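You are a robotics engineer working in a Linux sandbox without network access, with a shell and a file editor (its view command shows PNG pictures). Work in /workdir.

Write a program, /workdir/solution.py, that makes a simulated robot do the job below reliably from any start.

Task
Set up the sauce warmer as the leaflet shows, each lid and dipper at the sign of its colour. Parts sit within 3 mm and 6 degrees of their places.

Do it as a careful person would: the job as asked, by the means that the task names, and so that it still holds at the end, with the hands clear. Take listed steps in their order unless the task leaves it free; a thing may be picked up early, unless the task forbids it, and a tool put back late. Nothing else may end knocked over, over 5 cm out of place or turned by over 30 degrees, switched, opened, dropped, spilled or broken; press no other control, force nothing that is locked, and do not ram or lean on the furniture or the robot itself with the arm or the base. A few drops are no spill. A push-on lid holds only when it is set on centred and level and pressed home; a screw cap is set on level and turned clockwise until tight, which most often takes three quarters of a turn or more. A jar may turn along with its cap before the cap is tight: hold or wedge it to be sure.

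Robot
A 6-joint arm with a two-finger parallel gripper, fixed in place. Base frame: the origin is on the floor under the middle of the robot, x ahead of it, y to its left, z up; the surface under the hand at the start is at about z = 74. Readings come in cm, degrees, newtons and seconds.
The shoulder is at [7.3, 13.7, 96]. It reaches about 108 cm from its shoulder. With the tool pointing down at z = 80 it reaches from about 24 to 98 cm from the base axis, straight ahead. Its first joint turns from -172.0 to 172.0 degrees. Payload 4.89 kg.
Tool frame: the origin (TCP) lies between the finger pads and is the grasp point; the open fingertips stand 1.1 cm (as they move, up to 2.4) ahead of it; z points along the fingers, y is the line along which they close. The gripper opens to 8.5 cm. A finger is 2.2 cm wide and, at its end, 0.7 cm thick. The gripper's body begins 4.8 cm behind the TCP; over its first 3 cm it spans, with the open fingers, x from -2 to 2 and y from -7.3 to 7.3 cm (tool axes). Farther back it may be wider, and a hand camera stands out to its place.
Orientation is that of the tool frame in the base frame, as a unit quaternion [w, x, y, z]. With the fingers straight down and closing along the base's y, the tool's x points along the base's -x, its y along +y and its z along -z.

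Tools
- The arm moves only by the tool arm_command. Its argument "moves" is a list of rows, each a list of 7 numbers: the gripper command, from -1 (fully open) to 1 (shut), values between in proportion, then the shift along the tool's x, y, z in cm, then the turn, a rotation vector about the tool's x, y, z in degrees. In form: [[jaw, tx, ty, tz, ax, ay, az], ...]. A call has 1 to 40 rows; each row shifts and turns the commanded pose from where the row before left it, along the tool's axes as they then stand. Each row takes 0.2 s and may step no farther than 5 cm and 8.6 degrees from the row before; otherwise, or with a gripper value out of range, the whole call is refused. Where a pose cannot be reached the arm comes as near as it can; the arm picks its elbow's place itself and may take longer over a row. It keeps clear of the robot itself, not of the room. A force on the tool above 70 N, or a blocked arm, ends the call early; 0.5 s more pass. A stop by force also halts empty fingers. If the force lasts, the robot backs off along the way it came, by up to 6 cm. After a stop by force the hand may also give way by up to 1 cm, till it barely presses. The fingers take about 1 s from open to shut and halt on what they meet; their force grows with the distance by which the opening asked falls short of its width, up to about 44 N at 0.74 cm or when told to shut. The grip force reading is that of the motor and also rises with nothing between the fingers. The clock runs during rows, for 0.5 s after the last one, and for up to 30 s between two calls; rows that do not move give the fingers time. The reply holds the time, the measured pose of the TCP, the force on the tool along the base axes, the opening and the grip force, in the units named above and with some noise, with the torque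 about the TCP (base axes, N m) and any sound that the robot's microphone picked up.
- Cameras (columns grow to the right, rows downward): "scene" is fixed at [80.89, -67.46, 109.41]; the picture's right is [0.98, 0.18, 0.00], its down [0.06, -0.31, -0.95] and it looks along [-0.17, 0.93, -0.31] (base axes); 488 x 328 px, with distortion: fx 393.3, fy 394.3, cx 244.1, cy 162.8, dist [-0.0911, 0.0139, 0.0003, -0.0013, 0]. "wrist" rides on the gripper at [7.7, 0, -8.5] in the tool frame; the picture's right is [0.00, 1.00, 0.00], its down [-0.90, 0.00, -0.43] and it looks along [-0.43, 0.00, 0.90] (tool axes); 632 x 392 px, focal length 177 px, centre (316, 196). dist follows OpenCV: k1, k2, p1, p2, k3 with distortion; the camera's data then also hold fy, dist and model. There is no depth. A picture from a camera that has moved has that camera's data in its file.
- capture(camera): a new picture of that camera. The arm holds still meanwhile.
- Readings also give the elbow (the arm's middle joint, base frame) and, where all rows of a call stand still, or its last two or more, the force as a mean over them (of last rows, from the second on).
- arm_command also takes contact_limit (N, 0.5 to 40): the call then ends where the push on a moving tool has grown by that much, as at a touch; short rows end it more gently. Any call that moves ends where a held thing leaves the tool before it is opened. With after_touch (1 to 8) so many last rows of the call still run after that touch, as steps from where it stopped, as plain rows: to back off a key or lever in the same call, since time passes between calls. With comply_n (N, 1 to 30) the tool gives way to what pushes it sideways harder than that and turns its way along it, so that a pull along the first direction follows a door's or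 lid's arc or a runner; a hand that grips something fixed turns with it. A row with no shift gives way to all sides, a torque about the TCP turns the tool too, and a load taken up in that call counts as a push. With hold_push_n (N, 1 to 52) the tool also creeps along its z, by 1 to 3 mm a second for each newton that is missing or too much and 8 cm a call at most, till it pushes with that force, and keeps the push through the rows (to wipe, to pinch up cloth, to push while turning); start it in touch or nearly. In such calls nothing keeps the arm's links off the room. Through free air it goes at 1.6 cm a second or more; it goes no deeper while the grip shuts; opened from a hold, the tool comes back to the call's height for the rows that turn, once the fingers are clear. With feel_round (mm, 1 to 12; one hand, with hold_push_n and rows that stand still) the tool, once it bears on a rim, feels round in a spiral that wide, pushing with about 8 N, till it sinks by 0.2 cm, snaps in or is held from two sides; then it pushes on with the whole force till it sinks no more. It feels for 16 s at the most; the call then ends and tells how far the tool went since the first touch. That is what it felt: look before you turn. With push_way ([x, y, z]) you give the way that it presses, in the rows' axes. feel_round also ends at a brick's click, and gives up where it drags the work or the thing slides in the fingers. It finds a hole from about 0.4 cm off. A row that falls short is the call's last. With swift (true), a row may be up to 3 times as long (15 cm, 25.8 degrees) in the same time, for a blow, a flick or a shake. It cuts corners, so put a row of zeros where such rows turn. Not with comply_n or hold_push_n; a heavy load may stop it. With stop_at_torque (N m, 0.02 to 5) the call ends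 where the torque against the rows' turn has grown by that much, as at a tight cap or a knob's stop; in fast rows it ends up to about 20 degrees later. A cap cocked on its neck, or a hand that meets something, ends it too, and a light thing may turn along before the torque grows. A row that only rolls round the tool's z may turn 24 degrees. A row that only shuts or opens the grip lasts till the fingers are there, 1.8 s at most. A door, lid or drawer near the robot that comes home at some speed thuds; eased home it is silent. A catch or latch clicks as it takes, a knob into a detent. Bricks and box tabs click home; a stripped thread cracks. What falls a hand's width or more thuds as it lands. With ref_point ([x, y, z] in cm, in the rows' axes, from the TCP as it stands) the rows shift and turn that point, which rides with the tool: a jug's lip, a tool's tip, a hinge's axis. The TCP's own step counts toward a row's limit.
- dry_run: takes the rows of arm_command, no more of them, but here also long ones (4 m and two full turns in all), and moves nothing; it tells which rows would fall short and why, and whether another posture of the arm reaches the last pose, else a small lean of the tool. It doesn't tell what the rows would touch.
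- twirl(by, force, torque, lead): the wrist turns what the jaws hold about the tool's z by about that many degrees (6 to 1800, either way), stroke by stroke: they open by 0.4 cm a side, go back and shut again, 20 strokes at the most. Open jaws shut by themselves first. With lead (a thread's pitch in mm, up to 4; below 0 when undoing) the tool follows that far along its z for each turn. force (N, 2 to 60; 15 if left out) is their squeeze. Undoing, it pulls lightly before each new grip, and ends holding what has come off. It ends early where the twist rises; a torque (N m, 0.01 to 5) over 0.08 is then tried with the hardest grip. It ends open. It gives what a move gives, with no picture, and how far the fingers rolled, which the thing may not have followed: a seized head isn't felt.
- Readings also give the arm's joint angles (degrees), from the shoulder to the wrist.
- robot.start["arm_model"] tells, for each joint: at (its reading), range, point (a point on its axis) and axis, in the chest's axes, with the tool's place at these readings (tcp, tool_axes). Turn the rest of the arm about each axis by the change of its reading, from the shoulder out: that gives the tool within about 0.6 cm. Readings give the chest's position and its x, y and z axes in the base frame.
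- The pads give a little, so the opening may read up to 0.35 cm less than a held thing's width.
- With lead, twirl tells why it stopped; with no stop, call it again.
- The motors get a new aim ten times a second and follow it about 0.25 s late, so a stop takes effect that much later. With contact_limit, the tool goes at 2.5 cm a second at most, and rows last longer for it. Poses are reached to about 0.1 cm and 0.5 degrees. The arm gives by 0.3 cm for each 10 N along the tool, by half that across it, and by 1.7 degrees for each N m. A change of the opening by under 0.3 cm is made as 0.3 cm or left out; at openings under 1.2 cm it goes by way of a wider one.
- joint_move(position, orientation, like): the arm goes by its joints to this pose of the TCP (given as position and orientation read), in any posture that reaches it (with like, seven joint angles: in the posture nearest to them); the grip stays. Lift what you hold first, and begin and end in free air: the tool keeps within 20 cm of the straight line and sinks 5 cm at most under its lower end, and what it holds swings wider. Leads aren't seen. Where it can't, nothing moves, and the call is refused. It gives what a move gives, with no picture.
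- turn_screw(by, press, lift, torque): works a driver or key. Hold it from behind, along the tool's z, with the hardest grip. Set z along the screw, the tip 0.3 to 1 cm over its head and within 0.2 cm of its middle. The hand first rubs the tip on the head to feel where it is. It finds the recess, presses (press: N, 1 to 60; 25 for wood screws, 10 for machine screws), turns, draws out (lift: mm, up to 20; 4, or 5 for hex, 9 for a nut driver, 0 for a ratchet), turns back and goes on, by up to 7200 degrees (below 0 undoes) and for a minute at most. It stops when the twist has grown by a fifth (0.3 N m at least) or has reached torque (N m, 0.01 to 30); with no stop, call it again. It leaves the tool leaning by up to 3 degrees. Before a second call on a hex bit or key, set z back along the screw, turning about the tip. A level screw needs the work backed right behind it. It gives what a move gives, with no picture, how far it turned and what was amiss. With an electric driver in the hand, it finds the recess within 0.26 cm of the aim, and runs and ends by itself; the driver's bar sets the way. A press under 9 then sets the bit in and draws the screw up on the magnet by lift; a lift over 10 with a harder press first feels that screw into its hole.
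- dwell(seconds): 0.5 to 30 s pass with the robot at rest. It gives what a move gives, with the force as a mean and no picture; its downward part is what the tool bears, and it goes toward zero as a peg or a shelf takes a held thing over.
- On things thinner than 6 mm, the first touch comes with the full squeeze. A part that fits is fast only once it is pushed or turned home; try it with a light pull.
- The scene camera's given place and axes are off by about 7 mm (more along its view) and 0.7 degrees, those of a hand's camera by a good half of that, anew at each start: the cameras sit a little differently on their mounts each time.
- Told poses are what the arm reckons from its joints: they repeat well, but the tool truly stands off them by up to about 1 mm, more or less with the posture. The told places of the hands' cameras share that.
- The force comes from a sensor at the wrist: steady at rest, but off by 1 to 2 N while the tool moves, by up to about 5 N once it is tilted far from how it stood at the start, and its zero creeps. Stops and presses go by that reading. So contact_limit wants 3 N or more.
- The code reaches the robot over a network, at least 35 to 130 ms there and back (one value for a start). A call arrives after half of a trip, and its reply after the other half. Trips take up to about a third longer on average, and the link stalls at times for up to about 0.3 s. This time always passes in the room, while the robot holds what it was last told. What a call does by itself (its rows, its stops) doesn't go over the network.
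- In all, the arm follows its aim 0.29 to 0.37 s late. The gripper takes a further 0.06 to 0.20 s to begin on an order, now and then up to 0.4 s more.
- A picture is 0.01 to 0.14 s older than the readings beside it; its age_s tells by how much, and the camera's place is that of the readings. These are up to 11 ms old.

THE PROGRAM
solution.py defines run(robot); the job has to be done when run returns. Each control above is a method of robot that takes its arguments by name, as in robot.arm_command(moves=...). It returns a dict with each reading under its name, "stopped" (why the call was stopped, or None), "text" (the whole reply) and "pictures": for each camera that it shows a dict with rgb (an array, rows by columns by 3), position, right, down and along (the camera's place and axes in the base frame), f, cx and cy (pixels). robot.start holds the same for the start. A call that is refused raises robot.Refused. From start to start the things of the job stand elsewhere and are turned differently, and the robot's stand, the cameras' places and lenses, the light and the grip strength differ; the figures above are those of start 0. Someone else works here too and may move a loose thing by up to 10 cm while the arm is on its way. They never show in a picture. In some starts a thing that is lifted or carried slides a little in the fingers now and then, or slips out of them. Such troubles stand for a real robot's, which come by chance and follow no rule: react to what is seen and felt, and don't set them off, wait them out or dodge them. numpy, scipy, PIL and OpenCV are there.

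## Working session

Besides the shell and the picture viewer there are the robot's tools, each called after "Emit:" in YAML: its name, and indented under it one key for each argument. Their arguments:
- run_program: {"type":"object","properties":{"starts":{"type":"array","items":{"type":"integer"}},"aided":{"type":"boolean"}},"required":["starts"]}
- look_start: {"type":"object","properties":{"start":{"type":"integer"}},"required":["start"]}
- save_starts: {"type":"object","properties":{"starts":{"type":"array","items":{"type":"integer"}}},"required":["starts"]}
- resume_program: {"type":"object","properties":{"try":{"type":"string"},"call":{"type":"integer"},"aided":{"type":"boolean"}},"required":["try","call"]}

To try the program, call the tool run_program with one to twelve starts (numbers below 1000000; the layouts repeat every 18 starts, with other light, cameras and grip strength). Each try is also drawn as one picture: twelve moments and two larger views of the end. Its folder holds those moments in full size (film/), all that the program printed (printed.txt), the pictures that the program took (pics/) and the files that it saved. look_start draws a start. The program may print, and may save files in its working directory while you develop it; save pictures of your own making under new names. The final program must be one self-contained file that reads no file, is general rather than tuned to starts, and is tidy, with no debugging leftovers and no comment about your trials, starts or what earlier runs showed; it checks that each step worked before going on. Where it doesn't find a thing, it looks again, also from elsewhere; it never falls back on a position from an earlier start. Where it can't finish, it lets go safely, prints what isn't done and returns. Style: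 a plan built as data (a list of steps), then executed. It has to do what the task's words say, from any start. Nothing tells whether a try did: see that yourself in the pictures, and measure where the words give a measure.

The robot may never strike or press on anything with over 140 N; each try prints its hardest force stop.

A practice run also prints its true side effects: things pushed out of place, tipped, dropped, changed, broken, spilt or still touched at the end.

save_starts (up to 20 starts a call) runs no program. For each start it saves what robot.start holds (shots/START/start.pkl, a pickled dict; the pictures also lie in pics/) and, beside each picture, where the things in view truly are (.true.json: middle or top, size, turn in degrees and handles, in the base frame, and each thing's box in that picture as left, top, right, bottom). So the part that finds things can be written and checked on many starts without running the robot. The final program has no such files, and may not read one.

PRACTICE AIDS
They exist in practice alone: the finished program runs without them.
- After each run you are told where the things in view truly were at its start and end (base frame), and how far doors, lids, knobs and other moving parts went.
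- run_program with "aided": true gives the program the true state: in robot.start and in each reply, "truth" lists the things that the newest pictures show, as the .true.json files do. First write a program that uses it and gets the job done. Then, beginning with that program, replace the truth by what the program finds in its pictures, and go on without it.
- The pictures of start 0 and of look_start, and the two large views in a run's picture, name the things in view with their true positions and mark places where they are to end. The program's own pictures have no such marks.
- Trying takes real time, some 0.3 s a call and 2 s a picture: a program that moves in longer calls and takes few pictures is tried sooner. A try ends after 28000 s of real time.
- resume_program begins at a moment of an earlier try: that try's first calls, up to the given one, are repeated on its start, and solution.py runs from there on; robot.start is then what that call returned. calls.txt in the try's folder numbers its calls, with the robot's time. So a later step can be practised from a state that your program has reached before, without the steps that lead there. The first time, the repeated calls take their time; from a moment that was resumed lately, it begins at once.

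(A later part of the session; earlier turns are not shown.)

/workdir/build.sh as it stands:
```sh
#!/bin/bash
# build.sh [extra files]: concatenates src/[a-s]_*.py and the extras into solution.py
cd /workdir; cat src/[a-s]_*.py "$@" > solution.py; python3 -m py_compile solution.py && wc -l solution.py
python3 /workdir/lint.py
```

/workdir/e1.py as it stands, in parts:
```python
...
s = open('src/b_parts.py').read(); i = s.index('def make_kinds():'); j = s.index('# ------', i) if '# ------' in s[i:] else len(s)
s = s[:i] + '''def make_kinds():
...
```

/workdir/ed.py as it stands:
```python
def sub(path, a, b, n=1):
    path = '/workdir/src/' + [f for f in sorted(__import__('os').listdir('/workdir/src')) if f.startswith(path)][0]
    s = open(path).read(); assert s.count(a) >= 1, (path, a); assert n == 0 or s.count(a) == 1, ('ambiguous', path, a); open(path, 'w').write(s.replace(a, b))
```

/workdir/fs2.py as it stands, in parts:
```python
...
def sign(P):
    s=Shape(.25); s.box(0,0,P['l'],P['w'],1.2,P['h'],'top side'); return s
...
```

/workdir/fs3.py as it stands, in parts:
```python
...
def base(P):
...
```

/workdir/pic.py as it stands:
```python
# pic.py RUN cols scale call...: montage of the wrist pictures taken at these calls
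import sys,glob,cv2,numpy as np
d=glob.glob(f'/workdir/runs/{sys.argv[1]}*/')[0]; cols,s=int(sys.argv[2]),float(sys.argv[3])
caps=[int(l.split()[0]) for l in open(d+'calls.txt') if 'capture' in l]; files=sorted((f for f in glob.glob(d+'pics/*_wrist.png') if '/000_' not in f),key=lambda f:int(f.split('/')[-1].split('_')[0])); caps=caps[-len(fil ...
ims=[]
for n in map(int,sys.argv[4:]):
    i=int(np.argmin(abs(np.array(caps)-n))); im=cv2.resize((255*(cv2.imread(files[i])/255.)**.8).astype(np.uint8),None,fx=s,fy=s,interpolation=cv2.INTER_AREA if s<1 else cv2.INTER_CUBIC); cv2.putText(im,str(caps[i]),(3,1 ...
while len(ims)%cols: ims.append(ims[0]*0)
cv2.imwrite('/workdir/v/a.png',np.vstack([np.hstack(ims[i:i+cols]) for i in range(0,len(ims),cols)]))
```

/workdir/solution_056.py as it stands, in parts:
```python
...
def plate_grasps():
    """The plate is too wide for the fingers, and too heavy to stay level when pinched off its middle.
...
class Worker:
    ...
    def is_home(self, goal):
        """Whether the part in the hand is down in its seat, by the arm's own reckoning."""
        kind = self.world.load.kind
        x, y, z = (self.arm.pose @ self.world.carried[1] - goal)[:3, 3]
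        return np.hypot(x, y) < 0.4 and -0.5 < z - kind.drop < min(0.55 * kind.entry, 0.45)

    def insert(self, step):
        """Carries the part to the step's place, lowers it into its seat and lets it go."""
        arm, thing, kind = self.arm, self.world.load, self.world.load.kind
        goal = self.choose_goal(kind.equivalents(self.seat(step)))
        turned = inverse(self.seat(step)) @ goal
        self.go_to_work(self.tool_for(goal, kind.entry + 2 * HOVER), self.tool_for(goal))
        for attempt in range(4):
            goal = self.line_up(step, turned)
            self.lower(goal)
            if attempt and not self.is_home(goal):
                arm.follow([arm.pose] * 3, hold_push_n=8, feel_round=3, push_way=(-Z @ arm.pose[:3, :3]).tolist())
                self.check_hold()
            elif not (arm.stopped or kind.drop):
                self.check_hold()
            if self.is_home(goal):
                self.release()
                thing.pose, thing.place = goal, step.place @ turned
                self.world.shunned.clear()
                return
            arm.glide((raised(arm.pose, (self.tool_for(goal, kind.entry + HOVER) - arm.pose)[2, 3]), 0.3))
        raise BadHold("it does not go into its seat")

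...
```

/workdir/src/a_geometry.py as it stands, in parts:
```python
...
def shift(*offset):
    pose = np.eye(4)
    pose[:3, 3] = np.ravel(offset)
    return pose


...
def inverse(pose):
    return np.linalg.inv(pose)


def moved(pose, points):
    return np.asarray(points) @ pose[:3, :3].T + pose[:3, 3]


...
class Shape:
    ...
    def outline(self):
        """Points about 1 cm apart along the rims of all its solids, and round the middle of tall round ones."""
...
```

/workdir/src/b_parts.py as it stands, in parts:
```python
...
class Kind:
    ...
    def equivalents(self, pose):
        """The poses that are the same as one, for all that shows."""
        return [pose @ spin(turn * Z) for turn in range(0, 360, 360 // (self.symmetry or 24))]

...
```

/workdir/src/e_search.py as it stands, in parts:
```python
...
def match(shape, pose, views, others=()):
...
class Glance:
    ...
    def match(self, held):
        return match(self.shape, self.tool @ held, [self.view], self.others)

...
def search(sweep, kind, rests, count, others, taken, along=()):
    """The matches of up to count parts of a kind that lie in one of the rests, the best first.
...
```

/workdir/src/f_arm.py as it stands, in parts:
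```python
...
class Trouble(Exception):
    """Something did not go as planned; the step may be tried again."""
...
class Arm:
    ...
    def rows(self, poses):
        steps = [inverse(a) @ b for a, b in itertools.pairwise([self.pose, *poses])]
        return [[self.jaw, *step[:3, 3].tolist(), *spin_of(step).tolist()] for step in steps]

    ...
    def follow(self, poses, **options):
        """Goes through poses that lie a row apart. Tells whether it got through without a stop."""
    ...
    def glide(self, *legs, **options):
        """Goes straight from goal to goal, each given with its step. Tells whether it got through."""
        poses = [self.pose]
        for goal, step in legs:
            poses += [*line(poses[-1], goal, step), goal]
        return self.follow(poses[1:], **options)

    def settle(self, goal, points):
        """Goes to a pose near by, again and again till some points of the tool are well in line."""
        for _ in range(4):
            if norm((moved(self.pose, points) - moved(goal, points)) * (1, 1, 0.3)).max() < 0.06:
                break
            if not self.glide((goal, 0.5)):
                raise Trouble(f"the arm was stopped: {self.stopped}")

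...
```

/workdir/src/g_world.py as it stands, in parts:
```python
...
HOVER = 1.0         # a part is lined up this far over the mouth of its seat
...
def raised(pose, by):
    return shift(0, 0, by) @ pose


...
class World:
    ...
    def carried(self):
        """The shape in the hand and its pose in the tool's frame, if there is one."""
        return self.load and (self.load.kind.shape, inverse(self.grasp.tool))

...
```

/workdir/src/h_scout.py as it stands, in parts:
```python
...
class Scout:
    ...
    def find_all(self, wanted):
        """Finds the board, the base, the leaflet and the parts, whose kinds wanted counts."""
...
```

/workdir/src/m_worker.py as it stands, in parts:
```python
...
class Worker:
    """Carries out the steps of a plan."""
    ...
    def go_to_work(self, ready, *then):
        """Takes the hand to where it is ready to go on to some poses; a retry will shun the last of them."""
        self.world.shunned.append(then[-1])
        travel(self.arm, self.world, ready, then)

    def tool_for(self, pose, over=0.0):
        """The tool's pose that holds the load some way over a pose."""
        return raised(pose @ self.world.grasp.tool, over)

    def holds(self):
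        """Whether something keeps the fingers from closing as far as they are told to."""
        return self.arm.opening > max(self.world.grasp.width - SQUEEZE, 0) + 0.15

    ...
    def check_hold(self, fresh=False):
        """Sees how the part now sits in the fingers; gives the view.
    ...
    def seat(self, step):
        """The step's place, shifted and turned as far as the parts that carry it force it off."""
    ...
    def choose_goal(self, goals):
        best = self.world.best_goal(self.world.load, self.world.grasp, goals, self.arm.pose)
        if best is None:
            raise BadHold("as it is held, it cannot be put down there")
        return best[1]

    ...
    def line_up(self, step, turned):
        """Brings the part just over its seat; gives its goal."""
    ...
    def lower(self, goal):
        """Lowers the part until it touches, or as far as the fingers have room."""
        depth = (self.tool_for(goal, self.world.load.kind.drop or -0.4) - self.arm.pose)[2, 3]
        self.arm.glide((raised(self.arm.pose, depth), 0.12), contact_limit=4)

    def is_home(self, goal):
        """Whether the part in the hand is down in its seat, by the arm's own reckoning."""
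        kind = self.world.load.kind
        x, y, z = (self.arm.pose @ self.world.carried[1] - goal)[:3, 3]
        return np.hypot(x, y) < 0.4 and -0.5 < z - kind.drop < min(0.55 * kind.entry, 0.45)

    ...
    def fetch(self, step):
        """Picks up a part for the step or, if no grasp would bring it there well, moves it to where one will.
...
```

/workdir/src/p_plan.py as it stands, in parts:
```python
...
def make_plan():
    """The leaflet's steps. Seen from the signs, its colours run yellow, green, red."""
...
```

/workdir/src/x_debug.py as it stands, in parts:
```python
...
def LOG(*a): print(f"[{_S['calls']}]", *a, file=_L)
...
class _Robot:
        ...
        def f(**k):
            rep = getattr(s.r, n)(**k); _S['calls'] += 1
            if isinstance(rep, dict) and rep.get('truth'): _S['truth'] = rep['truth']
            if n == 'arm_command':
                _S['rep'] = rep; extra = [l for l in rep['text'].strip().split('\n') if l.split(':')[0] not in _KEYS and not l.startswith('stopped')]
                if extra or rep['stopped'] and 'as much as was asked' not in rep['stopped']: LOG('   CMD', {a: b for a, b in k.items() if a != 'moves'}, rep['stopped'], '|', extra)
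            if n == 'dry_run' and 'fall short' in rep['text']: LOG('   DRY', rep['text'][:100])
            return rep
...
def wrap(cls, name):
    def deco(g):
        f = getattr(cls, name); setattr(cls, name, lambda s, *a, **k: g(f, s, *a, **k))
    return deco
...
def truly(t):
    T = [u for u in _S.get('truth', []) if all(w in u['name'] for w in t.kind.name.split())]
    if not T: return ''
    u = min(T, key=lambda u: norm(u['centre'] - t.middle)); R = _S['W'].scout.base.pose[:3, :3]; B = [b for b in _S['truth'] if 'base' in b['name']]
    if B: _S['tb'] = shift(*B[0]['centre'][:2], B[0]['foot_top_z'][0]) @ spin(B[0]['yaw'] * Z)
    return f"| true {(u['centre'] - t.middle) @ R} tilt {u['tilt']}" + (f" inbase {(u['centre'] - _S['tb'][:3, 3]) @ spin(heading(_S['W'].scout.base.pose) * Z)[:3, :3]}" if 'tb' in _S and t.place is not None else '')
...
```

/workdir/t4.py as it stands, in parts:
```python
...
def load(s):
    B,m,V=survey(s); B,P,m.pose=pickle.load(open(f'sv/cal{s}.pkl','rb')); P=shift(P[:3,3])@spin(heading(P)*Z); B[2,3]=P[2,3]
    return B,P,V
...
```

```bash
cd /workdir && python3 pic.py 059_start75 2 1 178 185 199 245 && sed -n 150,200p src/x_debug.py && cat src/y_exp.py | head -40 && ls runs/059_start75/*.pkl | tr '\n' ' '
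```

```text
        if 'rng' not in _S: _S['rng'] = np.random.default_rng(int(1000 * abs(s.world.board[0, 3])) + _INJ.get('seed', 0))
        _S['drop'] = _S['tried'][step.name] < _INJ.get('n', 1) and _S['rng'].random() < _INJ['p'].get(step.kind.split()[-1], 0); _S['tried'][step.name] += 1
        try: return f(s, step)
        finally: _S['drop'] = False
    @wrap(Arm, 'follow')
    def _(f, s, poses, **k):
        if not _S.get('drop'): return f(s, poses, **k)
        _S['drop'] = False; n = max(2, int(len(poses) * _S['rng'].uniform(*_INJ.get('at', (.15, 1.05))))); poses = (poses + poses[-1:] * 9)[:n + 2]
        if len(poses) > 30: f(s, poses[:-20]); poses = poses[-20:]
        rows = s.rows(poses + poses[-1:] * 3); wide = max(1 - 2 * (s.opening + 1.5) / FULL_OPENING, -1)
        for r in rows[-5:]: r[0] = wide
        s.note(s.robot.arm_command(moves=rows)); LOG(' INJECT', _S['step'], moved(inverse(_S['W'].world.board), s.pose[:3, 3]).round(1))
        f(s, [s.pose] * 2); s.stopped = 'test drop'; return False
_run = run
def run(robot):
    t = time.time()
    try: _run(_Robot(robot, pickle.load(open('/workdir/' + _RES, 'rb'))['start'] if _RES else robot.start))
    except KeyboardInterrupt: LOG('too many troubles')
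    except Exception: LOG(traceback.format_exc()); raise
    finally:
        pickle.dump(_S['fits'], open('fits.pkl', 'wb')); LOG('END', f'{time.time()-t:.0f}s real, cpu {time.process_time():.0f}s, clock', _S['rep'].get('clock'))
def _run(robot):
    W = Worker(robot, make_plan()); arm, world = W.arm, W.world
    W.scout.find_all({})
    step = [s for s in W.plan if s.name == 'green lid'][0]; B = W.scout.base.pose[:3, :3]
    def F():
        r = robot.arm_command(moves=arm.rows([arm.pose] * 3)); arm.note(r); return (np.array(r['ft_force']) @ B).round(1)
    def tr(name, at):
        u = min([u for u in _S['truth'] if name in u['name']], key=lambda u: norm(u['centre'] - at)); return np.array(u['centre']), u['tilt']
    trials = [(0, o, a) for o, a in ((.15, 0), (.2, 180), (.25, 90), (.3, 270), (.35, 0), (.42, 180))]
    trials += [(m, o, a) for m in (1, 2, 3) for o, a in ((.28, 0), (.3, 270), (.35, 135), (0, 0))]
    for method, off, ang in trials:
        W.fetch(step); thing, kind = world.load, world.load.kind
        goal = W.choose_goal(kind.equivalents(W.seat(step))); turned = inverse(W.seat(step)) @ goal
        W.go_to_work(W.tool_for(goal, kind.entry + 2 * HOVER), W.tool_for(goal)); world.shunned.clear()
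        goal = W.line_up(step, turned); pot = W.carriers(step)[0]
        goal[:2, 3] = (pot.pose[:3, 3] + B @ moved(spin(ang * Z), off * X))[:2]
        arm.settle(W.tool_for(goal, 1), [0 * X]); f0 = F(); p0 = tr('pot', pot.middle)[0]
        def at(): return ((arm.pose @ world.carried[1])[:3, 3] - pot.pose[:3, 3] - 4.7 * Z) @ B
        W.lower(goal); L = f'TRY m{method} off {off} ang {ang}: down {at()} F {(F() - f0).round(1)}'
        way = (-Z @ arm.pose[:3, :3]).tolist(); T0 = arm.pose.copy()
        if method == 1: arm.follow([arm.pose] * 6, hold_push_n=6, comply_n=1.5, push_way=way)
        if method == 2: arm.follow([arm.pose] * 6, hold_push_n=14, push_way=way)
        if method == 3: arm.follow([arm.pose] * 3, hold_push_n=8, feel_round=1.5, push_way=way)
        if method: L += f' -> {at()} F {(F() - f0).round(1)} turn {gap(T0, arm.pose)[1]:.1f}'
        W.release(); v = arm.look(); W.scout.refit(W.scout.base, [v]); W.scout.refit(thing, [v], (.2, .2, .1, 3, 3, 3))
        (l, tilt), p = tr('green knob', thing.middle), tr('pot', pot.middle)[0]
        LOG(L, '| lid-pot', ((l - p) @ B).round(2), 'tilt', tilt, 'pot moved', ((p - p0) @ B).round(1), 'seen', ((thing.pose[:3, 3] - pot.pose[:3, 3] - 4.7 * Z) @ B).round(2), round(angle_between(thing.pose[:3, 2], Z), 1), 'pic', v.n)
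runs/059_start75/fits.pkl runs/059_start75/state109.pkl runs/059_start75/state147.pkl runs/059_start75/state164.pkl runs/059_start75/state186.pkl runs/059_start75/state210.pkl runs/059_start75/state230.pkl runs/059_start75/state249.pkl runs/059_start75/state267.pkl runs/059_start75/state295.pkl runs/059_start75/state313.pkl runs/059_start75/state336.pkl runs/059_start75/state359.pkl runs/059_start75/state376.pkl runs/059_start75/state395.pkl runs/059_start75/state412.pkl runs/059_start75/state432.pkl runs/059_start75/state459.pkl runs/059_start75/state51.pkl runs/059_start75/state510.pkl runs/059_start75/state68.pkl runs/059_start75/state90.pkl 
```

View /workdir/v/a.png

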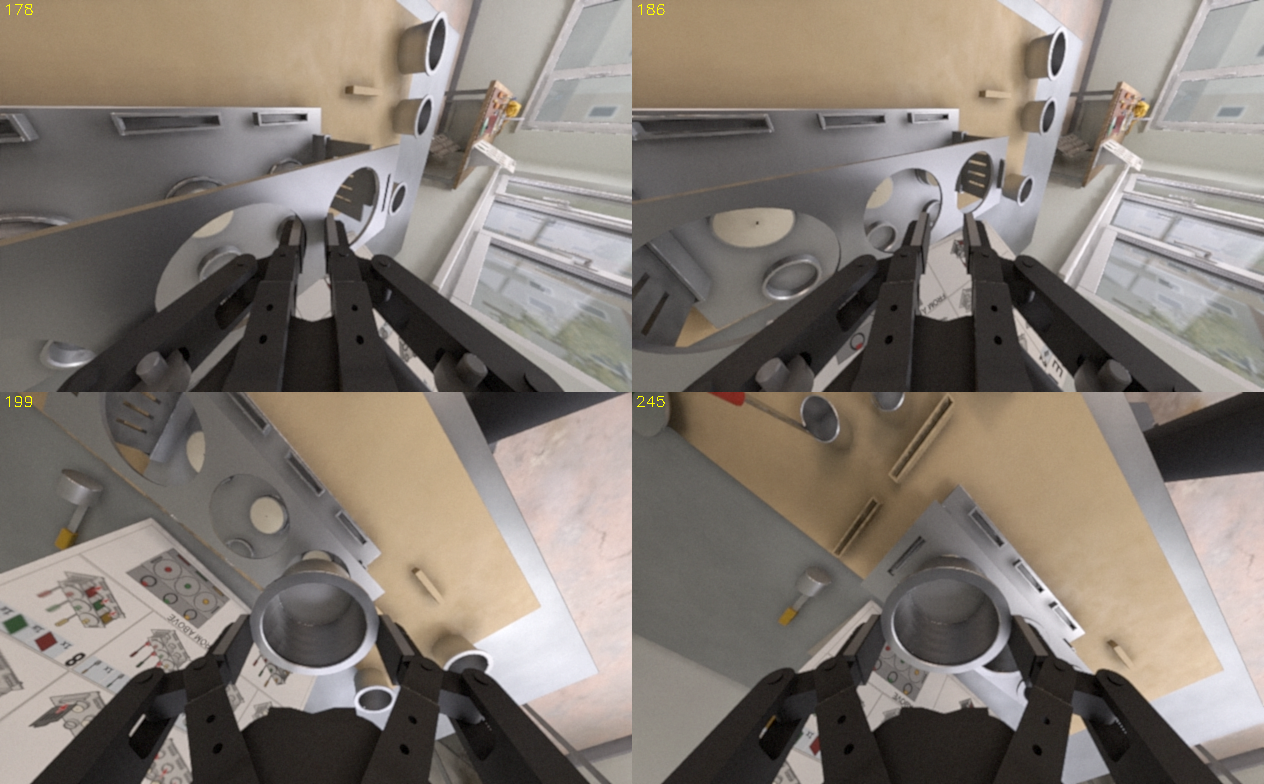

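```bash
cd /workdir && cat src/f_arm.py
```

```text
# --------------------------------------------------------------------------------------- arm

class Trouble(Exception):
    """Something did not go as planned; the step may be tried again."""

    weight = 1      # it uses up so many of the step's attempts


class Gone(Trouble):
    """A long search for a thing was in vain."""

    weight = 6


class BadHold(Trouble):
    """The part in the hand has to be put down and taken anew."""


class Missing(Trouble):
    """Things are not where they were thought to be."""

    def __init__(self, things, reason=None):
        super().__init__(reason or "not where it was: " + ", ".join(thing.kind.name for thing in things))
        self.things = things


def tool_pose(position, yaw, lean=(0, 0, 0)):
    """The tool pointing down, its camera behind it as seen along yaw, then leaned by a turn."""
    return shift(position) @ spin(lean) @ spin(yaw * Z) @ spin(180 * Y)


def yaw_and_lean(pose):
    lean = swing(-Z, pose[:3, 2])
    return heading(spin(-lean) @ pose @ spin(-180 * Y)), lean


def line(start, goal, step=3.0):
    """Poses along a straight move, a step apart at most."""
    offset, turn = goal[:3, 3] - start[:3, 3], spin_of(goal @ inverse(start))
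    count = int(max(norm(offset) / step, norm(turn) / min(8.0, 4 * step))) + 1
    return [nudged(start, offset * k / count, turn * k / count) for k in range(1, count + 1)]


class Links:
    """The arm's inverse kinematics in the posture it starts in: elbow up, wrist outward."""

    MAST = (-5.0, -14.0)        # stands on the pedestal, behind the arm
    # for angles of the first joint, how far the upper arm can lean back before it nears the mast
    LEAN_BACK = (-5, 20, 30, 42, 72, 100, 115), (50, 37, 23, 16, 14.5, 5, 0)

    def __init__(self, start):
        model = start["arm_model"]
        point, axis = np.array(model["point"]) + start["chest position"], np.array(model["axis"])
        sideways, tcp = axis[1], np.add(model["tcp"], start["chest position"])

        def in_plane(vector):
            return norm(vector - sideways * (vector @ sideways))
        self.shoulder = point[0]
        self.upper, self.fore = in_plane(point[3] - point[1]), in_plane(point[4] - point[3])
        self.offset = (point[5] - point[0]) @ sideways
        self.hand = (tcp - point[5]) @ axis[6]
        self.knuckle = in_plane(tcp - self.hand * axis[6] - point[5])
        self.overshoot = 0.0

    def admit(self, pose):
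        """Widens the limits as far as to take in the pose that the arm is in, so that it can get away."""
        self.overshoot = max(self.overshoot + 0.1 - self.solve(pose)[0], 0)

    def solve(self, pose):
        """For a tool pose: room left to the arm's limits, last joint angle, points along the arm."""
        along = pose[:3, 2]
        wrist = pose[:3, 3] - self.hand * along - self.shoulder
        turn = np.arctan2(wrist[1], wrist[0]) - np.arcsin(min(1, self.offset / np.hypot(*wrist[:2])))
        out, sideways = np.array([np.cos(turn), np.sin(turn), 0]), np.array([-np.sin(turn), np.cos(turn), 0])
        back = unit(cross(sideways, along))
        joint = wrist + self.knuckle * back
        forearm_end = joint - self.offset * sideways
        span = norm(forearm_end)
        roll = np.degrees(np.arctan2(cross(back, pose[:3, 0]) @ along, back @ pose[:3, 0]))
        foot = (self.upper ** 2 - self.fore ** 2 + span ** 2) / (2 * span)
        elbow = unit(forearm_end) * foot + cross(unit(forearm_end), sideways) * np.sqrt(
            max(self.upper ** 2 - foot ** 2, 0))
        points = self.shoulder + [wrist, (wrist + joint) / 2, joint, (joint + forearm_end) / 2,
                                  *(forearm_end + np.outer(np.arange(6) / 5, elbow - forearm_end))]
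        lean_back = np.degrees(np.arctan2(-elbow @ out, elbow[2]))
        room = min(self.upper + self.fore - 1.0 - span, span - 15.0, forearm_end @ out - 5.0,
                   (173 - abs(roll)) / 3, (60 - abs(angle_between(sideways, along) - 90)) / 3,
                   norm(points[:8, :2] - self.MAST).min() - 12.0,
                   (np.interp(np.degrees(turn), *self.LEAN_BACK) - lean_back) / 2)
        return room + self.overshoot, roll, points


class Arm:
    """The robot's controls in terms of poses, and its latest readings."""

    def __init__(self, robot):
        self.robot, self.links, self.mount = robot, Links(robot.start), Mount()
        self.jaw = -1.0
        self.note(robot.start)

    def note(self, reply):
        w, x, y, z = reply["orientation"]
        self.pose = shift(reply["position"])
        self.pose[:3, :3] = Rotation.from_quat([x, y, z, w]).as_matrix()
        self.links.admit(self.pose)
        self.opening = reply["gripper_width"]
        self.stopped = reply["stopped"] or ("out of reach" if "out of reach" in reply["text"] else None)

    def rows(self, poses):
        steps = [inverse(a) @ b for a, b in itertools.pairwise([self.pose, *poses])]
        return [[self.jaw, *step[:3, 3].tolist(), *spin_of(step).tolist()] for step in steps]

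    def can_follow(self, route, then):
        """Whether the arm can go along a route, and then on to up to ten poses."""
        some = route[::-(len(route) // 30 + 1)][::-1]
        return "fall short" not in self.robot.dry_run(moves=self.rows([*some, *then]))["text"]

    def follow(self, poses, **options):
        """Goes through poses that lie a row apart. Tells whether it got through without a stop."""
        rows = self.rows(poses)
        for start in range(0, len(rows), 40):
            self.note(self.robot.arm_command(moves=rows[start:start + 40], **options))
            if self.stopped:
                return False
        return True

    def glide(self, *legs, **options):
        """Goes straight from goal to goal, each given with its step. Tells whether it got through."""
        poses = [self.pose]
        for goal, step in legs:
            poses += [*line(poses[-1], goal, step), goal]
        return self.follow(poses[1:], **options)

    def settle(self, goal, points):
        """Goes to a pose near by, again and again till some points of the tool are well in line."""
        for _ in range(4):
            if norm((moved(self.pose, points) - moved(goal, points)) * (1, 1, 0.3)).max() < 0.06:
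                break
            if not self.glide((goal, 0.5)):
                raise Trouble(f"the arm was stopped: {self.stopped}")

    def set_opening(self, opening):
        self.jaw = float(np.clip(1 - 2 * opening / FULL_OPENING, -1, 1))
        self.follow([self.pose, self.pose])

    def look(self):
        picture = self.robot.capture(camera="wrist")["pictures"]["wrist"]
        return View(picture, self.opening, self.mount)
```

```bash
cd /workdir && cp src/y_exp.py y_exp_lid.py && cat > src/y_exp.py <<'E'
def _run(robot):
    W = Worker(robot, make_plan()); arm, world = W.arm, W.world
    W.scout.find_all({})
    step = [s for s in W.plan if s.name == 'top plate'][0]; B = W.scout.base.pose[:3, :3]
    def tr():
        return ' '.join(f"{u['name'].split()[-1]} {((u['centre'] - W.scout.base.pose[:3, 3]) @ B).round(2)} t{u['tilt']}" for u in _S['truth'] if 'rack' in u['name'] or 'panel' in u['name'])
    W.fetch(step); thing, kind = world.load, world.load.kind
    goal = W.choose_goal(kind.equivalents(W.seat(step))); turned = inverse(W.seat(step)) @ goal
    W.go_to_work(W.tool_for(goal, kind.entry + 2 * HOVER), W.tool_for(goal)); world.shunned.clear()
    def ends(goal):
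        p = arm.pose @ world.carried[1]; e = ((moved(p, [(-14, 0, 0), (0, 0, 0), (14, 0, 0)]) - moved(goal, [(-14, 0, 0), (0, 0, 0), (14, 0, 0)])) @ B)
        return f'xy {e[1, :2]} z {e[:, 2]}'
    for off, feel in [(0, 0), (.1, 0), (-.1, 0), (.18, 0), (-.18, 0), (.26, 0), (-.26, 0), (0, 0), (.14, 1), (-.14, 1), (.22, 1), (-.22, 1), (0, 1)]:
        goal = W.line_up(step, turned)
        g2 = shift(off * B[:, 0]) @ goal; foot = kind.shape.outline[kind.shape.outline[:, 2] < 0.01]
        arm.settle(W.tool_for(g2, kind.entry + HOVER / 2), moved(world.carried[1], foot))
        W.lower(g2); L = f'TRY off {off}: down {ends(goal)}'
        W.check_hold(); L += f' | seen {ends(goal)} | {tr()}'
        if feel and not W.is_home(goal):
            arm.follow([arm.pose] * 3, hold_push_n=8, feel_round=3, push_way=(-Z @ arm.pose[:3, :3]).tolist())
            W.check_hold(); L += f'\n      felt {ends(goal)} | {tr()}'
        LOG(L)
        arm.glide((raised(arm.pose, (W.tool_for(goal, kind.entry + HOVER) - arm.pose)[2, 3]), 0.3))
        W.check_hold(); LOG(f'      UP {ends(goal)} | {tr()}')
E
echo runs/059_start75/state164.pkl > resume.txt && ./build.sh src/x_debug.py src/y_exp.py
```

```text
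2552 solution.py
long lines: []
```

Emit:
resume_program:
  try: "059_start75"
  call: 164
  aided: true

```text
start 75: the program ran to its end; ended at 568 s after 172 calls; force stops 0; side effects: cw rack is still touched; picture: runs/060_start75/film.png
truly, at the start (base frame, cm): warmer base middle [62.9, 29.7, 77.0], turned -45.0 degrees; warming candle middle [47.5, 24.5, 76.1], turned 165.0 degrees; sauce pot middle [22.8, 44.4, 77.6], turned -45.0 degrees; yellow knob lid middle [87.5, -4.7, 76.6], turned -100.0 degrees; yellow dipper middle [92.9, 29.3, 75.9], turned -47.0 degrees; warming candle middle [42.4, 17.4, 76.1], turned -125.0 degrees; sauce pot middle [29.0, 53.9, 77.6], turned 128.0 degrees; green knob lid middle [101.2, 4.1, 76.3], turned 77.0 degrees; green dipper middle [74.4, 5.4, 82.0], turned -39.0 degrees; green chutney sign middle [73.9, -0.4, 77.2], turned -45.0 degrees; warming candle middle [61.6, 10.0, 76.1], turned 19.0 degrees; sauce pot middle [44.1, 63.1, 77.6], turned -43.0 degrees; red knob lid middle [77.6, -10.5, 76.6], turned -45.0 degrees; red dipper middle [81.1, 7.7, 82.0], turned -45.0 degrees; red sambal sign middle [63.6, 2.1, 77.2], turned -45.0 degrees; end panel middle [71.6, 9.0, 79.6], turned -45.0 degrees
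truly, at the end (base frame, cm): warmer base middle [62.9, 29.7, 77.0], turned -45.0 degrees; warming candle middle [62.3, 29.0, 77.9], turned 165.0 degrees; sauce pot middle [22.8, 44.4, 77.6], turned -45.0 degrees; yellow knob lid middle [87.5, -4.7, 76.6], turned -100.0 degrees; yellow dipper middle [92.9, 29.3, 75.9], turned -47.0 degrees; warming candle middle [68.6, 22.6, 77.9], turned -125.0 degrees; sauce pot middle [29.0, 53.9, 77.6], turned 128.0 degrees; green dipper middle [74.4, 5.4, 82.0], turned -39.0 degrees; green chutney sign middle [73.9, -0.4, 77.2], turned -45.0 degrees; warming candle middle [55.9, 35.5, 77.9], turned 34.0 degrees; sauce pot middle [44.1, 63.1, 77.6], turned -43.0 degrees; red knob lid middle [77.6, -10.5, 76.6], turned -45.0 degrees; red dipper middle [81.1, 7.7, 82.0], turned -45.0 degrees; red sambal sign middle [63.6, 2.1, 77.2], turned -45.0 degrees; end panel middle [72.1, 19.1, 81.4], turned -45.0 degrees; end panel middle [52.4, 39.0, 81.4], turned -45.0 degrees
```

```bash
cd /workdir && grep "TRY\|felt\|UP\|CMD\|END\|Error" runs/060_start75/log.txt | cut -c1-260
```

```text
[180] TRY off 0: down xy [ 0.01 -0.02] z [0.21 0.28 0.34] | seen xy [0.02 0.03] z [-0.12  0.41  0.95] | panel [14.04 -1.01  6.1 ] t1
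[182]       UP xy [-0.06 -0.07] z [1.87 2.39 2.92] | panel [13.9  -1.01  6.1 ] t0
[192] TRY off 0.1: down xy [0.11 0.05] z [-0.06 -0.06 -0.06] | seen xy [0.   0.07] z [-0.1  -0.14 -0.19] | panel [13.97 -0.94  6.1 ] t0
[194]       UP xy [-0.    0.09] z [2.21 2.17 2.13] | panel [13.97 -0.94  6.1 ] t0
[207] TRY off -0.1: down xy [-0.13  0.03] z [-0.04 -0.12 -0.21] | seen xy [-0.13  0.1 ] z [-0.13 -0.17 -0.22] | panel [13.84 -0.94  6.1 ] t1
[209]       UP xy [-0.1  0. ] z [2.27 2.25 2.24] | panel [13.98 -0.94  6.1 ] t0
[221] TRY off 0.18: down xy [0.22 0.06] z [-0.09 -0.13 -0.18] | seen xy [0.23 0.06] z [-0.1  -0.15 -0.19] | panel [13.97 -0.95  6.1 ] t0
[223]       UP xy [0.22 0.05] z [2.22 2.18 2.14] | panel [13.97 -0.95  6.1 ] t0
[236] TRY off -0.18: down xy [-0.2  -0.02] z [1.16 1.14 1.11] | seen xy [-0.28  0.04] z [1.07 1.01 0.96] | panel [13.96 -0.95  6.1 ] t0
[238]       UP xy [-0.27 -0.01] z [2.27 2.28 2.28] | panel [13.96 -0.95  6.1 ] t0
[247] TRY off 0.26: down xy [0.27 0.03] z [-0.11 -0.15 -0.18] | seen xy [0.26 0.05] z [-0.13 -0.18 -0.24] | panel [13.96 -0.96  6.1 ] t1
[249]       UP xy [0.25 0.03] z [2.24 2.21 2.17] | panel [13.96 -0.96  6.1 ] t0
[257] TRY off -0.26: down xy [-0.32  0.  ] z [1.11 1.17 1.23] | seen xy [-0.39  0.09] z [1.08 1.02 0.95] | panel [13.97 -0.94  6.1 ] t0
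[259]       UP xy [-0.34 -0.04] z [2.32 2.33 2.35] | panel [13.97 -0.94  6.1 ] t0
[272] TRY off 0: down xy [-0.02  0.  ] z [0.31 0.51 0.71] | seen xy [-0.17  0.01] z [0.11 0.49 0.87] | panel [13.96 -0.94  6.1 ] t0
[274]       UP xy [-0.15  0.11] z [1.83 2.14 2.45] | panel [13.96 -0.94  6.1 ] t0
[287] TRY off 0.14: down xy [0.17 0.03] z [-0.13 -0.16 -0.2 ] | seen xy [0.16 0.01] z [-0.1  -0.16 -0.23] | panel [13.96 -0.94  6.1 ] t0
[289]       UP xy [ 0.15 -0.03] z [2.24 2.22 2.2 ] | panel [13.96 -0.94  6.1 ] t0
[299] TRY off -0.14: down xy [-0.06  0.03] z [-0.12 -0.13 -0.15] | seen xy [-0.07 -0.02] z [-0.04 -0.12 -0.2 ] | panel [13.97 -0.95  6.1 ] t1
[301]       UP xy [-0.01 -0.08] z [2.22 2.26 2.3 ] | panel [13.97 -0.95  6.1 ] t0
[308] TRY off 0.22: down xy [0.24 0.04] z [-0.15 -0.16 -0.18] | seen xy [0.27 0.04] z [-0.1  -0.15 -0.21] | panel [13.97 -0.96  6.1 ] t0
[310]       UP xy [ 0.37 -0.06] z [2.17 2.26 2.35] | panel [13.97 -0.96  6.1 ] t0
[318]    CMD {'hold_push_n': 8, 'feel_round': 3, 'push_way': [0.011984174334159797, -0.7337448646034139, 0.6793194044289079]} None | ['the tool went since the first touch: [0.18, 0.23, -0.02]']
[319] TRY off -0.22: down xy [-0.29  0.01] z [1.15 1.14 1.13] | seen xy [-0.37  0.09] z [1.06 1.01 0.95] | panel [13.97 -0.95  6.1 ] t0
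      felt xy [-0.38  0.46] z [1.08 1.01 0.94] | panel [13.97 -0.95  6.1 ] t0
[321]       UP xy [-0.35  0.47] z [2.03 2.01 1.99] | panel [13.97 -0.95  6.1 ] t0
[334] TRY off 0: down xy [-0.11  0.1 ] z [-0.11 -0.15 -0.2 ] | seen xy [-0.12  0.11] z [-0.08 -0.16 -0.23] | panel [13.88 -0.86  6.1 ] t1
[336]       UP xy [-0.09  0.19] z [2.17 2.15 2.13] | panel [13.95 -0.93  6.1 ] t0
[336] END 346s real, cpu 17s, clock 568.1
```

```bash
cd /workdir && python3 - <<'E'
import re,glob,collections,numpy as np
R=collections.defaultdict(list)
for d in sorted(glob.glob('runs/0*_start*/')):
    if not 52<=int(d[5:8])<=59 or int(d[5:8]) in (53,55,57): continue
    try: L=open(d+'log.txt').read().split('\n')
    except: continue
    k=None; felt=False
    for l in L:
        m=re.match(r'\[\d+\] (.*?): pick at',l)
        if m: k=m[1].split()[-1]
        if 'feel_round' in l: felt=True
        m=re.search(r'home (\w+) \[(.*?)\] (.*)',l)
        if m: R[k,felt].append((float(m[2].split()[2]),m[1]=='True',d[5:-1])); felt=False
for k,v in sorted(R.items()):
    z=np.array([x[0] for x in v]); t=np.array([x[1] for x in v])
    print(k,len(v),'True pct',np.percentile(z[t],[0,10,50,90]).round(2),'top',np.sort(z[t])[-7:],'False low',np.sort(z[~t])[:7])
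E
```

```text
('candle', False) 141 True pct [-0.08 -0.02  0.05  0.13] top [0.17 0.18 0.18 0.19 0.23 0.23 0.26] False low [0.36 0.37 0.38 0.38 0.39 0.4  0.4 ]
('candle', True) 17 True pct [-0.1  -0.08 -0.02  0.06] top [-0.02  0.    0.03  0.03  0.06  0.06  0.31] False low [1.21 1.6  1.62]
('dipper', False) 100 True pct [-0.42 -0.21 -0.03  0.06] top [0.08 0.09 0.09 0.29 0.33 0.33 0.45] False low [0.56 0.58 0.73]
('dipper', True) 1 True pct [0.28 0.28 0.28 0.28] top [0.28] False low []
('lid', False) 101 True pct [-0.26 -0.19 -0.1  -0.01] top [0.02 0.04 0.07 0.08 0.1  0.1  0.19] False low [0.69 0.76]
('lid', True) 1 True pct [-0.03 -0.03 -0.03 -0.03] top [-0.03] False low []
('panel', False) 87 True pct [-0.07 -0.04 -0.    0.07] top [0.06 0.08 0.08 0.1  0.12 0.3  0.4 ] False low [0.69 1.17 1.64 1.64 1.69 1.71 1.73]
('panel', True) 16 True pct [-0.06 -0.04  0.05  0.19] top [0.05 0.09 0.1  0.11 0.12 0.21 0.24] False low [1.49 1.56 2.78]
('plate', False) 34 True pct [-0.2  -0.17 -0.11  0.21] top [-0.05  0.03  0.13  0.22  0.25  0.31  0.42] False low [0.46 0.67]
('plate', True) 1 True pct [-0.15 -0.15 -0.15 -0.15] top [-0.15] False low []
('pot', False) 111 True pct [0.77 0.79 0.83 0.89] top [0.9  0.9  0.92 0.96 0.97 1.11 1.23] False low [1.47 1.48 3.98 4.03 4.1  4.19 4.38]Traceback (most recent call last):
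  File "<stdin>", line 16, in <module>
    return _quantile_unchecked(
        a, q, axis, out, overwrite_input, method, keepdims, weights)
    return _ureduce(a,
                    func=_quantile_ureduce_func,
    ...<5 lines>...
                    overwrite_input=overwrite_input,
                    method=method)
    r = func(a, **kwargs)
    result = _quantile(arr,
                       quantiles=q,
    ...<2 lines>...
                       out=out,
                       weights=wgt)
    slices_having_nans = np.isnan(arr[-1, ...])
                                  ~~~^^^^^^^^^
IndexError: index -1 is out of bounds for axis 0 with size 0
```

```bash
cd /workdir && python3 - <<'E'
from ed import sub
sub('m_', '''        """Whether the part in the hand is down in its seat, by the arm's own reckoning."""
        kind = self.world.load.kind
        x, y, z = (self.arm.pose @ self.world.carried[1] - goal)[:3, 3]
        return''', '''        """Whether the part in the hand is down in its seat; a heavy one, which tips in the fingers, at both ends."""
        kind, off = self.world.load.kind, self.arm.pose @ self.world.carried[1] - goal
        x, y, z = off[:3, 3]
        if kind.heavy:
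            z = moved(off, kind.shape.outline)[:, 2].max()
        return''')
sub('m_', '''        """Carries the part to the step's place, lowers it into its seat and lets it go."""
''', '''        """Carries the part to the step's place, lowers it into its seat and lets it go.

        The far end of a heavy part is out of sight, so each new try aims that a little to one side.
        """
''')
sub('m_', '''        for attempt in range(4):
            goal = self.line_up(step, turned)
''', '''        onward = -np.sign(self.world.grasp.tool[0, 3]) * kind.heavy * X
        for attempt, aside in enumerate((0, 0.12, -0.12, 0.2)):
            goal = self.line_up(step, turned @ shift(aside * onward))
''')
sub('m_', "            elif not (arm.stopped or kind.drop):", "            elif kind.heavy or not (arm.stopped or kind.drop):")
E
grep -n "^def moved" -A4 src/a_geometry.py; grep -n "^def shift" -A5 src/a_geometry.py; python3 - <<'E'
import sys; sys.path.insert(0,'/workdir')
exec(open('/workdir/solution_056.py').read())
for g in plate_grasps():
    if g.wedging: print(g.tool[:3,3].round(2), g.tool[:3,2].round(2))
E
sed -i "s/all(w in u\['name'\] for w in t.kind.name.split())/all(w in u['name'] for w in t.kind.name.replace('plate', 'rack').split())/" src/x_debug.py
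cat > src/y_exp.py <<'E'
_mp = make_plan
def make_plan(): return _mp()[:9]
E
./build.sh src/x_debug.py src/y_exp.py
```

```text
49:def moved(pose, points):
50-    return np.asarray(points) @ pose[:3, :3].T + pose[:3, 3]
51-
52-
53-def norm(vectors):
28:def shift(*offset):
29-    pose = np.eye(4)
30-    pose[:3, 3] = np.ravel(offset)
31-    return pose
32-
33-
[-4.09  0.    0.69] [-0.68  0.   -0.73]
[-4.09  0.    0.69] [-0.68  0.   -0.73]
[4.09 0.   0.69] [ 0.68  0.   -0.73]
[4.09 0.   0.69] [ 0.68  0.   -0.73]
2536 solution.py
long lines: []
```

Emit:
resume_program:
  try: "059_start75"
  call: 164
  aided: true

```text
start 75: the program ran to its end; ended at 554 s after 111 calls; force stops 0; side effects: none; picture: runs/061_start75/film.png
truly, at the start (base frame, cm): warmer base middle [62.9, 29.7, 77.0], turned -45.0 degrees; warming candle middle [47.5, 24.5, 76.1], turned 165.0 degrees; sauce pot middle [22.8, 44.4, 77.6], turned -45.0 degrees; yellow knob lid middle [87.5, -4.7, 76.6], turned -100.0 degrees; yellow dipper middle [92.9, 29.3, 75.9], turned -47.0 degrees; warming candle middle [42.4, 17.4, 76.1], turned -125.0 degrees; sauce pot middle [29.0, 53.9, 77.6], turned 128.0 degrees; green knob lid middle [101.2, 4.1, 76.3], turned 77.0 degrees; green dipper middle [74.4, 5.4, 82.0], turned -39.0 degrees; green chutney sign middle [73.9, -0.4, 77.2], turned -45.0 degrees; warming candle middle [61.6, 10.0, 76.1], turned 19.0 degrees; sauce pot middle [44.1, 63.1, 77.6], turned -43.0 degrees; red knob lid middle [77.6, -10.5, 76.6], turned -45.0 degrees; red dipper middle [81.1, 7.7, 82.0], turned -45.0 degrees; red sambal sign middle [63.6, 2.1, 77.2], turned -45.0 degrees; end panel middle [71.6, 9.0, 79.6], turned -45.0 degrees
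truly, at the end (base frame, cm): warmer base middle [62.9, 29.7, 77.0], turned -45.0 degrees; sauce pot middle [55.8, 35.3, 83.0], turned -64.0 degrees; yellow knob lid middle [87.5, -4.7, 76.6], turned -100.0 degrees; yellow dipper middle [92.9, 29.3, 75.9], turned -47.0 degrees; yellow dhal sign middle [70.0, -4.2, 77.2], turned -45.0 degrees; sauce pot middle [62.1, 28.8, 83.0], turned 98.0 degrees; green knob lid middle [101.2, 4.1, 76.3], turned 77.0 degrees; green dipper middle [74.4, 5.4, 82.0], turned -39.0 degrees; green chutney sign middle [73.9, -0.4, 77.2], turned -45.0 degrees; sauce pot middle [68.4, 22.4, 83.0], turned -84.0 degrees; red knob lid middle [77.6, -10.5, 76.6], turned -45.0 degrees; red dipper middle [81.1, 7.7, 82.0], turned -45.0 degrees; red sambal sign middle [63.6, 2.1, 77.2], turned -45.0 degrees; end panel middle [72.0, 19.1, 81.4], turned -45.0 degrees; end panel middle [52.4, 39.0, 81.4], turned -45.0 degrees; pot rack middle [62.2, 29.0, 85.0], turned -45.0 degrees
the warmer is set up
```

```bash
cd /workdir && cat runs/061_start75/log.txt | cut -c1-200 | head -70
```

```text
[164] top plate: pick at [-25.5   0.    1.8] tilt 0 cost 3.0 w1.45 lean 43/43 clr 0.7/3.0 hid 0.3
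[173]   SLID w1.41 e0.84 c1.0 s0.2 [-0.05  0.06  0.35] [-0.7  0.2 -0.1] 
[176]   hold w1.41 e0.72 c1.0 s0.2 [ 0.13 -0.01  0.01] [0.  0.2 0.1] 
[176]   refit panel True e0.47 c1.0 s0.2 [-0.02  0.12  0.  ] [ 0.1 -0.   0.6]
[176]   refit panel True e0.00 c1.0 s0.0 [0. 0. 0.] [-0. -0. -0.]
[178]   hold w1.41 e0.75 c1.0 s0.2 [-0.01 -0.01  0.  ] [-0.1 -0.1 -0. ] 
[178]   refit panel True e0.54 c1.0 s0.3 [-0.12 -0.04 -0.  ] [-0.1  0.   1.2]
[178]   refit panel True e0.00 c1.0 s0.0 [ 0. -0.  0.] [ 0. -0.  0.]
[181]   hold w1.41 e0.65 c1.0 s0.2 [0.03 0.02 0.06] [-0.1 -0.   0. ] 
[181]   home True [ 0.07 -0.01 -0.18] stopped
[184]   SITS plate True [-0.03  0.01 -0.08] [-0.3 -0.  -0.2] 
[184] left pot: pick at [-38.7 -11.5   2.6] tilt 0 cost 0.0 w8.3 lean 0/0 clr 2.9/2.0 hid 0.0
[192]   SLID w8.29 e0.63 c1.0 s0.4 [-0.2   0.16  0.01] [-1.1 -1.2 -0. ] | true [ 0.16 -0.04 -0.18] tilt 0
[195]   hold w8.29 e0.65 c1.0 s0.4 [0. 0. 0.] [ 0.  0. -0.] | true [ 0.13 -0.03 -0.19] tilt 1
[195]   refit plate True e0.58 c1.0 s0.3 [-0.06 -0.09 -0.  ] [0. 0. 0.]
[197]   hold w8.29 e0.63 c1.0 s0.4 [0. 0. 0.] [ 0. -0.  0.] | true [ 0.16 -0.06 -0.21] tilt 2
[199]   home True [ 0.13 -0.01  0.85] no stop
[202]   refit pot True e0.52 c1.0 s0.5 [-0.05  0.13 -0.04] [0.7 0.3 0. ]
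[202]   SITS pot True [-0.05  0.16 -0.04] [0.7 0.3 0. ] | true [ 0.08  0.09 -0.26] tilt 0 inbase [-9.05 -1.02  8.  ]
[202] middle pot: pick at [-41.   -0.4   2.7] tilt 0 cost 0.0 w8.3 lean 0/0 clr 3.0/1.5 hid 0.0
[210]   hold w8.35 e0.62 c1.0 s0.4 [0.09 0.08 0.02] [-0.4 -0.8 -0. ] | true [ 0.12 -0.01 -0.32] tilt 0
[213]   hold w8.35 e0.48 c1.0 s0.4 [0. 0. 0.] [0. 0. 0.] | true [ 0.13 -0.05 -0.28] tilt 1
[217]   SLID w8.35 e0.60 c1.0 s0.5 [-0.13  0.05  0.17] [-0.2 -1.4  0. ] | true [ 0.27 -0.04 -0.11] tilt 1
[221]   home False [ 0.03 -0.    3.95] stopped
[225]   SLID w8.35 e0.66 c1.0 s0.5 [ 0.35  0.04 -0.08] [-0.2  3.5  0. ] | true [ 0.19  0.05 -0.23] tilt 5
[227]   hold w8.35 e0.63 c1.0 s0.5 [0. 0. 0.] [ 0. -0. -0.] | true [ 0.14 -0.01 -0.17] tilt 2
[228]   home True [-0.03  0.1   0.81] no stop
[228]   home True [-0.03  0.1   0.81] no stop
[231]   refit pot True e0.49 c1.0 s0.5 [-0.15  0.06 -0.05] [ 0.3 -0.  -0. ]
[231]   SITS pot True [-0.17  0.14 -0.05] [ 0.3 -0.  -0. ] | true [ 0.1   0.   -0.25] tilt 0 inbase [ 0.07 -1.2   8.  ]
[231] right pot: pick at [-36.9  16.8   2.7] tilt 0 cost 0.0 w8.3 lean 0/0 clr 3.0/1.9 hid 0.0
[235]   refit pot True e0.63 c1.0 s0.5 [ 0.1  -0.03 -0.  ] [ 0.3  0.1 -0. ]
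[239]   hold w8.32 e0.61 c1.0 s0.5 [-0.14  0.04  0.01] [ 0.1 -0.9  0. ] | true [ 0.16  0.04 -0.25] tilt 0
[242]   hold w8.32 e0.47 c1.0 s0.4 [0. 0. 0.] [-0.  0. -0.] | true [ 0.15 -0.09 -0.28] tilt 1
[242]   refit plate True e0.51 c1.0 s0.2 [ 0.12  0.02 -0.  ] [-0.  -0.  -0.2]
[246]   no slide after all
[246]   hold w8.32 e0.52 c1.0 s0.4 [0. 0. 0.] [ 0.  0. -0.] | true [ 0.19 -0.06 -0.21] tilt 1
[248]   home True [ 0.08 -0.03  0.85] no stop
[251]   refit pot True e0.56 c1.0 s0.5 [-0.16  0.1  -0.04] [ 0.9 -0.1 -0. ]
[251]   SITS pot True [-0.28  0.13 -0.04] [ 0.9 -0.1 -0. ] | true [ 0.09 -0.   -0.26] tilt 0 inbase [ 9.05 -1.31  8.  ]
[273]   refit pot True e0.59 c1.0 s3.1 [-0.1  -0.02 -0.01] [-0.9  0.4  0.1]
[273]   SITS pot True [-0.15  0.14 -0.05] [-0.3  0.7  0.1] | true [ 0.09  0.08 -0.24] tilt 0 inbase [-8.98 -1.09  8.  ]
[273]   refit pot True e0.58 c1.0 s3.3 [-0.07  0.06 -0.05] [0.1 0.1 0. ]
[273]   SITS pot True [-0.24  0.2  -0.09] [0.4 0.1 0. ] | true [ 0.12  0.07 -0.2 ] tilt 0 inbase [ 0.07 -1.2   8.  ]
[273]   refit pot True e0.64 c1.0 s3.0 [ 0.05  0.09 -0.06] [-0.1 -0.9 -0.1]
[273]   SITS pot True [-0.23  0.22 -0.1 ] [ 0.8 -0.9 -0.1] | true [ 0.12  0.05 -0.2 ] tilt 0 inbase [ 9.05 -1.24  8.  ]
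[275] END 226s real, cpu 21s, clock 553.5
```

```bash
cd /workdir && python3 - <<'E'
import re,glob,collections,numpy as np
N={'pot':(-1,8.0),'lid':(-1,11.6)}
R=collections.defaultdict(list)
for d in sorted(glob.glob('runs/0*_start*/')):
    if int(d[5:8])<35 or int(d[5:8]) in (55,57,60): continue
    try: L=open(d+'log.txt').read().split('\n')
    except: continue
    seen=set(); rows=[]; ref=[]
    for l in L:
        m=re.search(r'SITS (.*?) (True|False) \[(.*?)\].*tilt (\S+) inbase \[(.*?)\]',l)
        if m:
            p=np.array(m[5].split(),float); k=m[1].split()[-1]; i=round(p[0]/9); e=np.array(m[3].split(),float)
            if k in ('sign','dipper','candle') and m[2]=='True':
                r=p[:2]-(9*i,{'sign':-7.84,'dipper':6.55,'candle':-1}[k])
                if abs(r).max()<.25: ref.append(r)
            if k in N and (k,i) not in seen and abs(p[2]-N[k][1])<.15:
                seen.add((k,i)); rows.append((k,np.hypot(*e[:2]),p[:2]-(9*i,-1)))
    o=np.mean(ref,0)*.6 if len(ref)>5 else 0
    for k,a,t in rows: R[k].append((a,np.hypot(*(t-o))))
for k,v in R.items():
    v=np.array(v); print(k,len(v),'true pct',np.percentile(v[:,1],[50,75,90,97,100]).round(2),'seen pct',np.percentile(v[:,0],[50,75,90,97,100]).round(2),'corr',np.corrcoef(v.T)[0,1].round(2))
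    print('  worst true (seen,true)',v[np.argsort(-v[:,1])[:10]].round(2).tolist())
    print('  worst seen (seen,true)',v[np.argsort(-v[:,0])[:12]].round(2).tolist())
E
```

```text
pot 153 true pct [0.1  0.14 0.2  0.24 0.32] seen pct [0.09 0.14 0.21 0.28 0.37] corr 0.59
  worst true (seen,true) [[0.26, 0.32], [0.31, 0.31], [0.22, 0.26], [0.21, 0.25], [0.37, 0.24], [0.24, 0.24], [0.1, 0.22], [0.22, 0.22], [0.16, 0.22], [0.3, 0.22]]
  worst seen (seen,true) [[0.37, 0.24], [0.31, 0.31], [0.3, 0.0], [0.3, 0.22], [0.29, 0.17], [0.27, 0.1], [0.26, 0.32], [0.25, 0.19], [0.24, 0.24], [0.22, 0.17], [0.22, 0.21], [0.22, 0.22]]
lid 150 true pct [0.09 0.14 0.21 0.25 0.49] seen pct [0.09 0.14 0.17 0.22 0.33] corr 0.54
  worst true (seen,true) [[0.17, 0.49], [0.27, 0.31], [0.33, 0.29], [0.17, 0.26], [0.21, 0.25], [0.2, 0.25], [0.16, 0.24], [0.14, 0.23], [0.24, 0.23], [0.15, 0.22]]
  worst seen (seen,true) [[0.33, 0.29], [0.27, 0.31], [0.27, 0.05], [0.24, 0.23], [0.23, 0.22], [0.21, 0.15], [0.21, 0.25], [0.2, 0.25], [0.18, 0.22], [0.18, 0.08], [0.17, 0.18], [0.17, 0.06]]
```

```bash
cd /workdir && cat > src/y_exp.py <<'E'
_mp = make_plan
def make_plan(): return _mp()[:6]
_BIAS = [-.03, -.06, -.1, -.14, -.2, -.05, .33, 0]
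@wrap(Worker, 'line_up')
def _(f, s, step, turned):
    return f(s, step, turned @ shift(-np.sign(s.world.grasp.tool[0, 3]) * _BIAS[0] * X))
class _Again(Exception): pass
@wrap(Worker, 'release')
def _(f, s):
    if len(_BIAS) > 1 and s.holds():
        LOG('WOULD RELEASE bias', _BIAS.pop(0)); s.arm.glide((raised(s.arm.pose, 3), 0.3)); s.world.shunned.clear(); raise Trouble('again')
    return f(s)
E
./build.sh src/x_debug.py src/y_exp.py
```

```text
2546 solution.py
long lines: []
```

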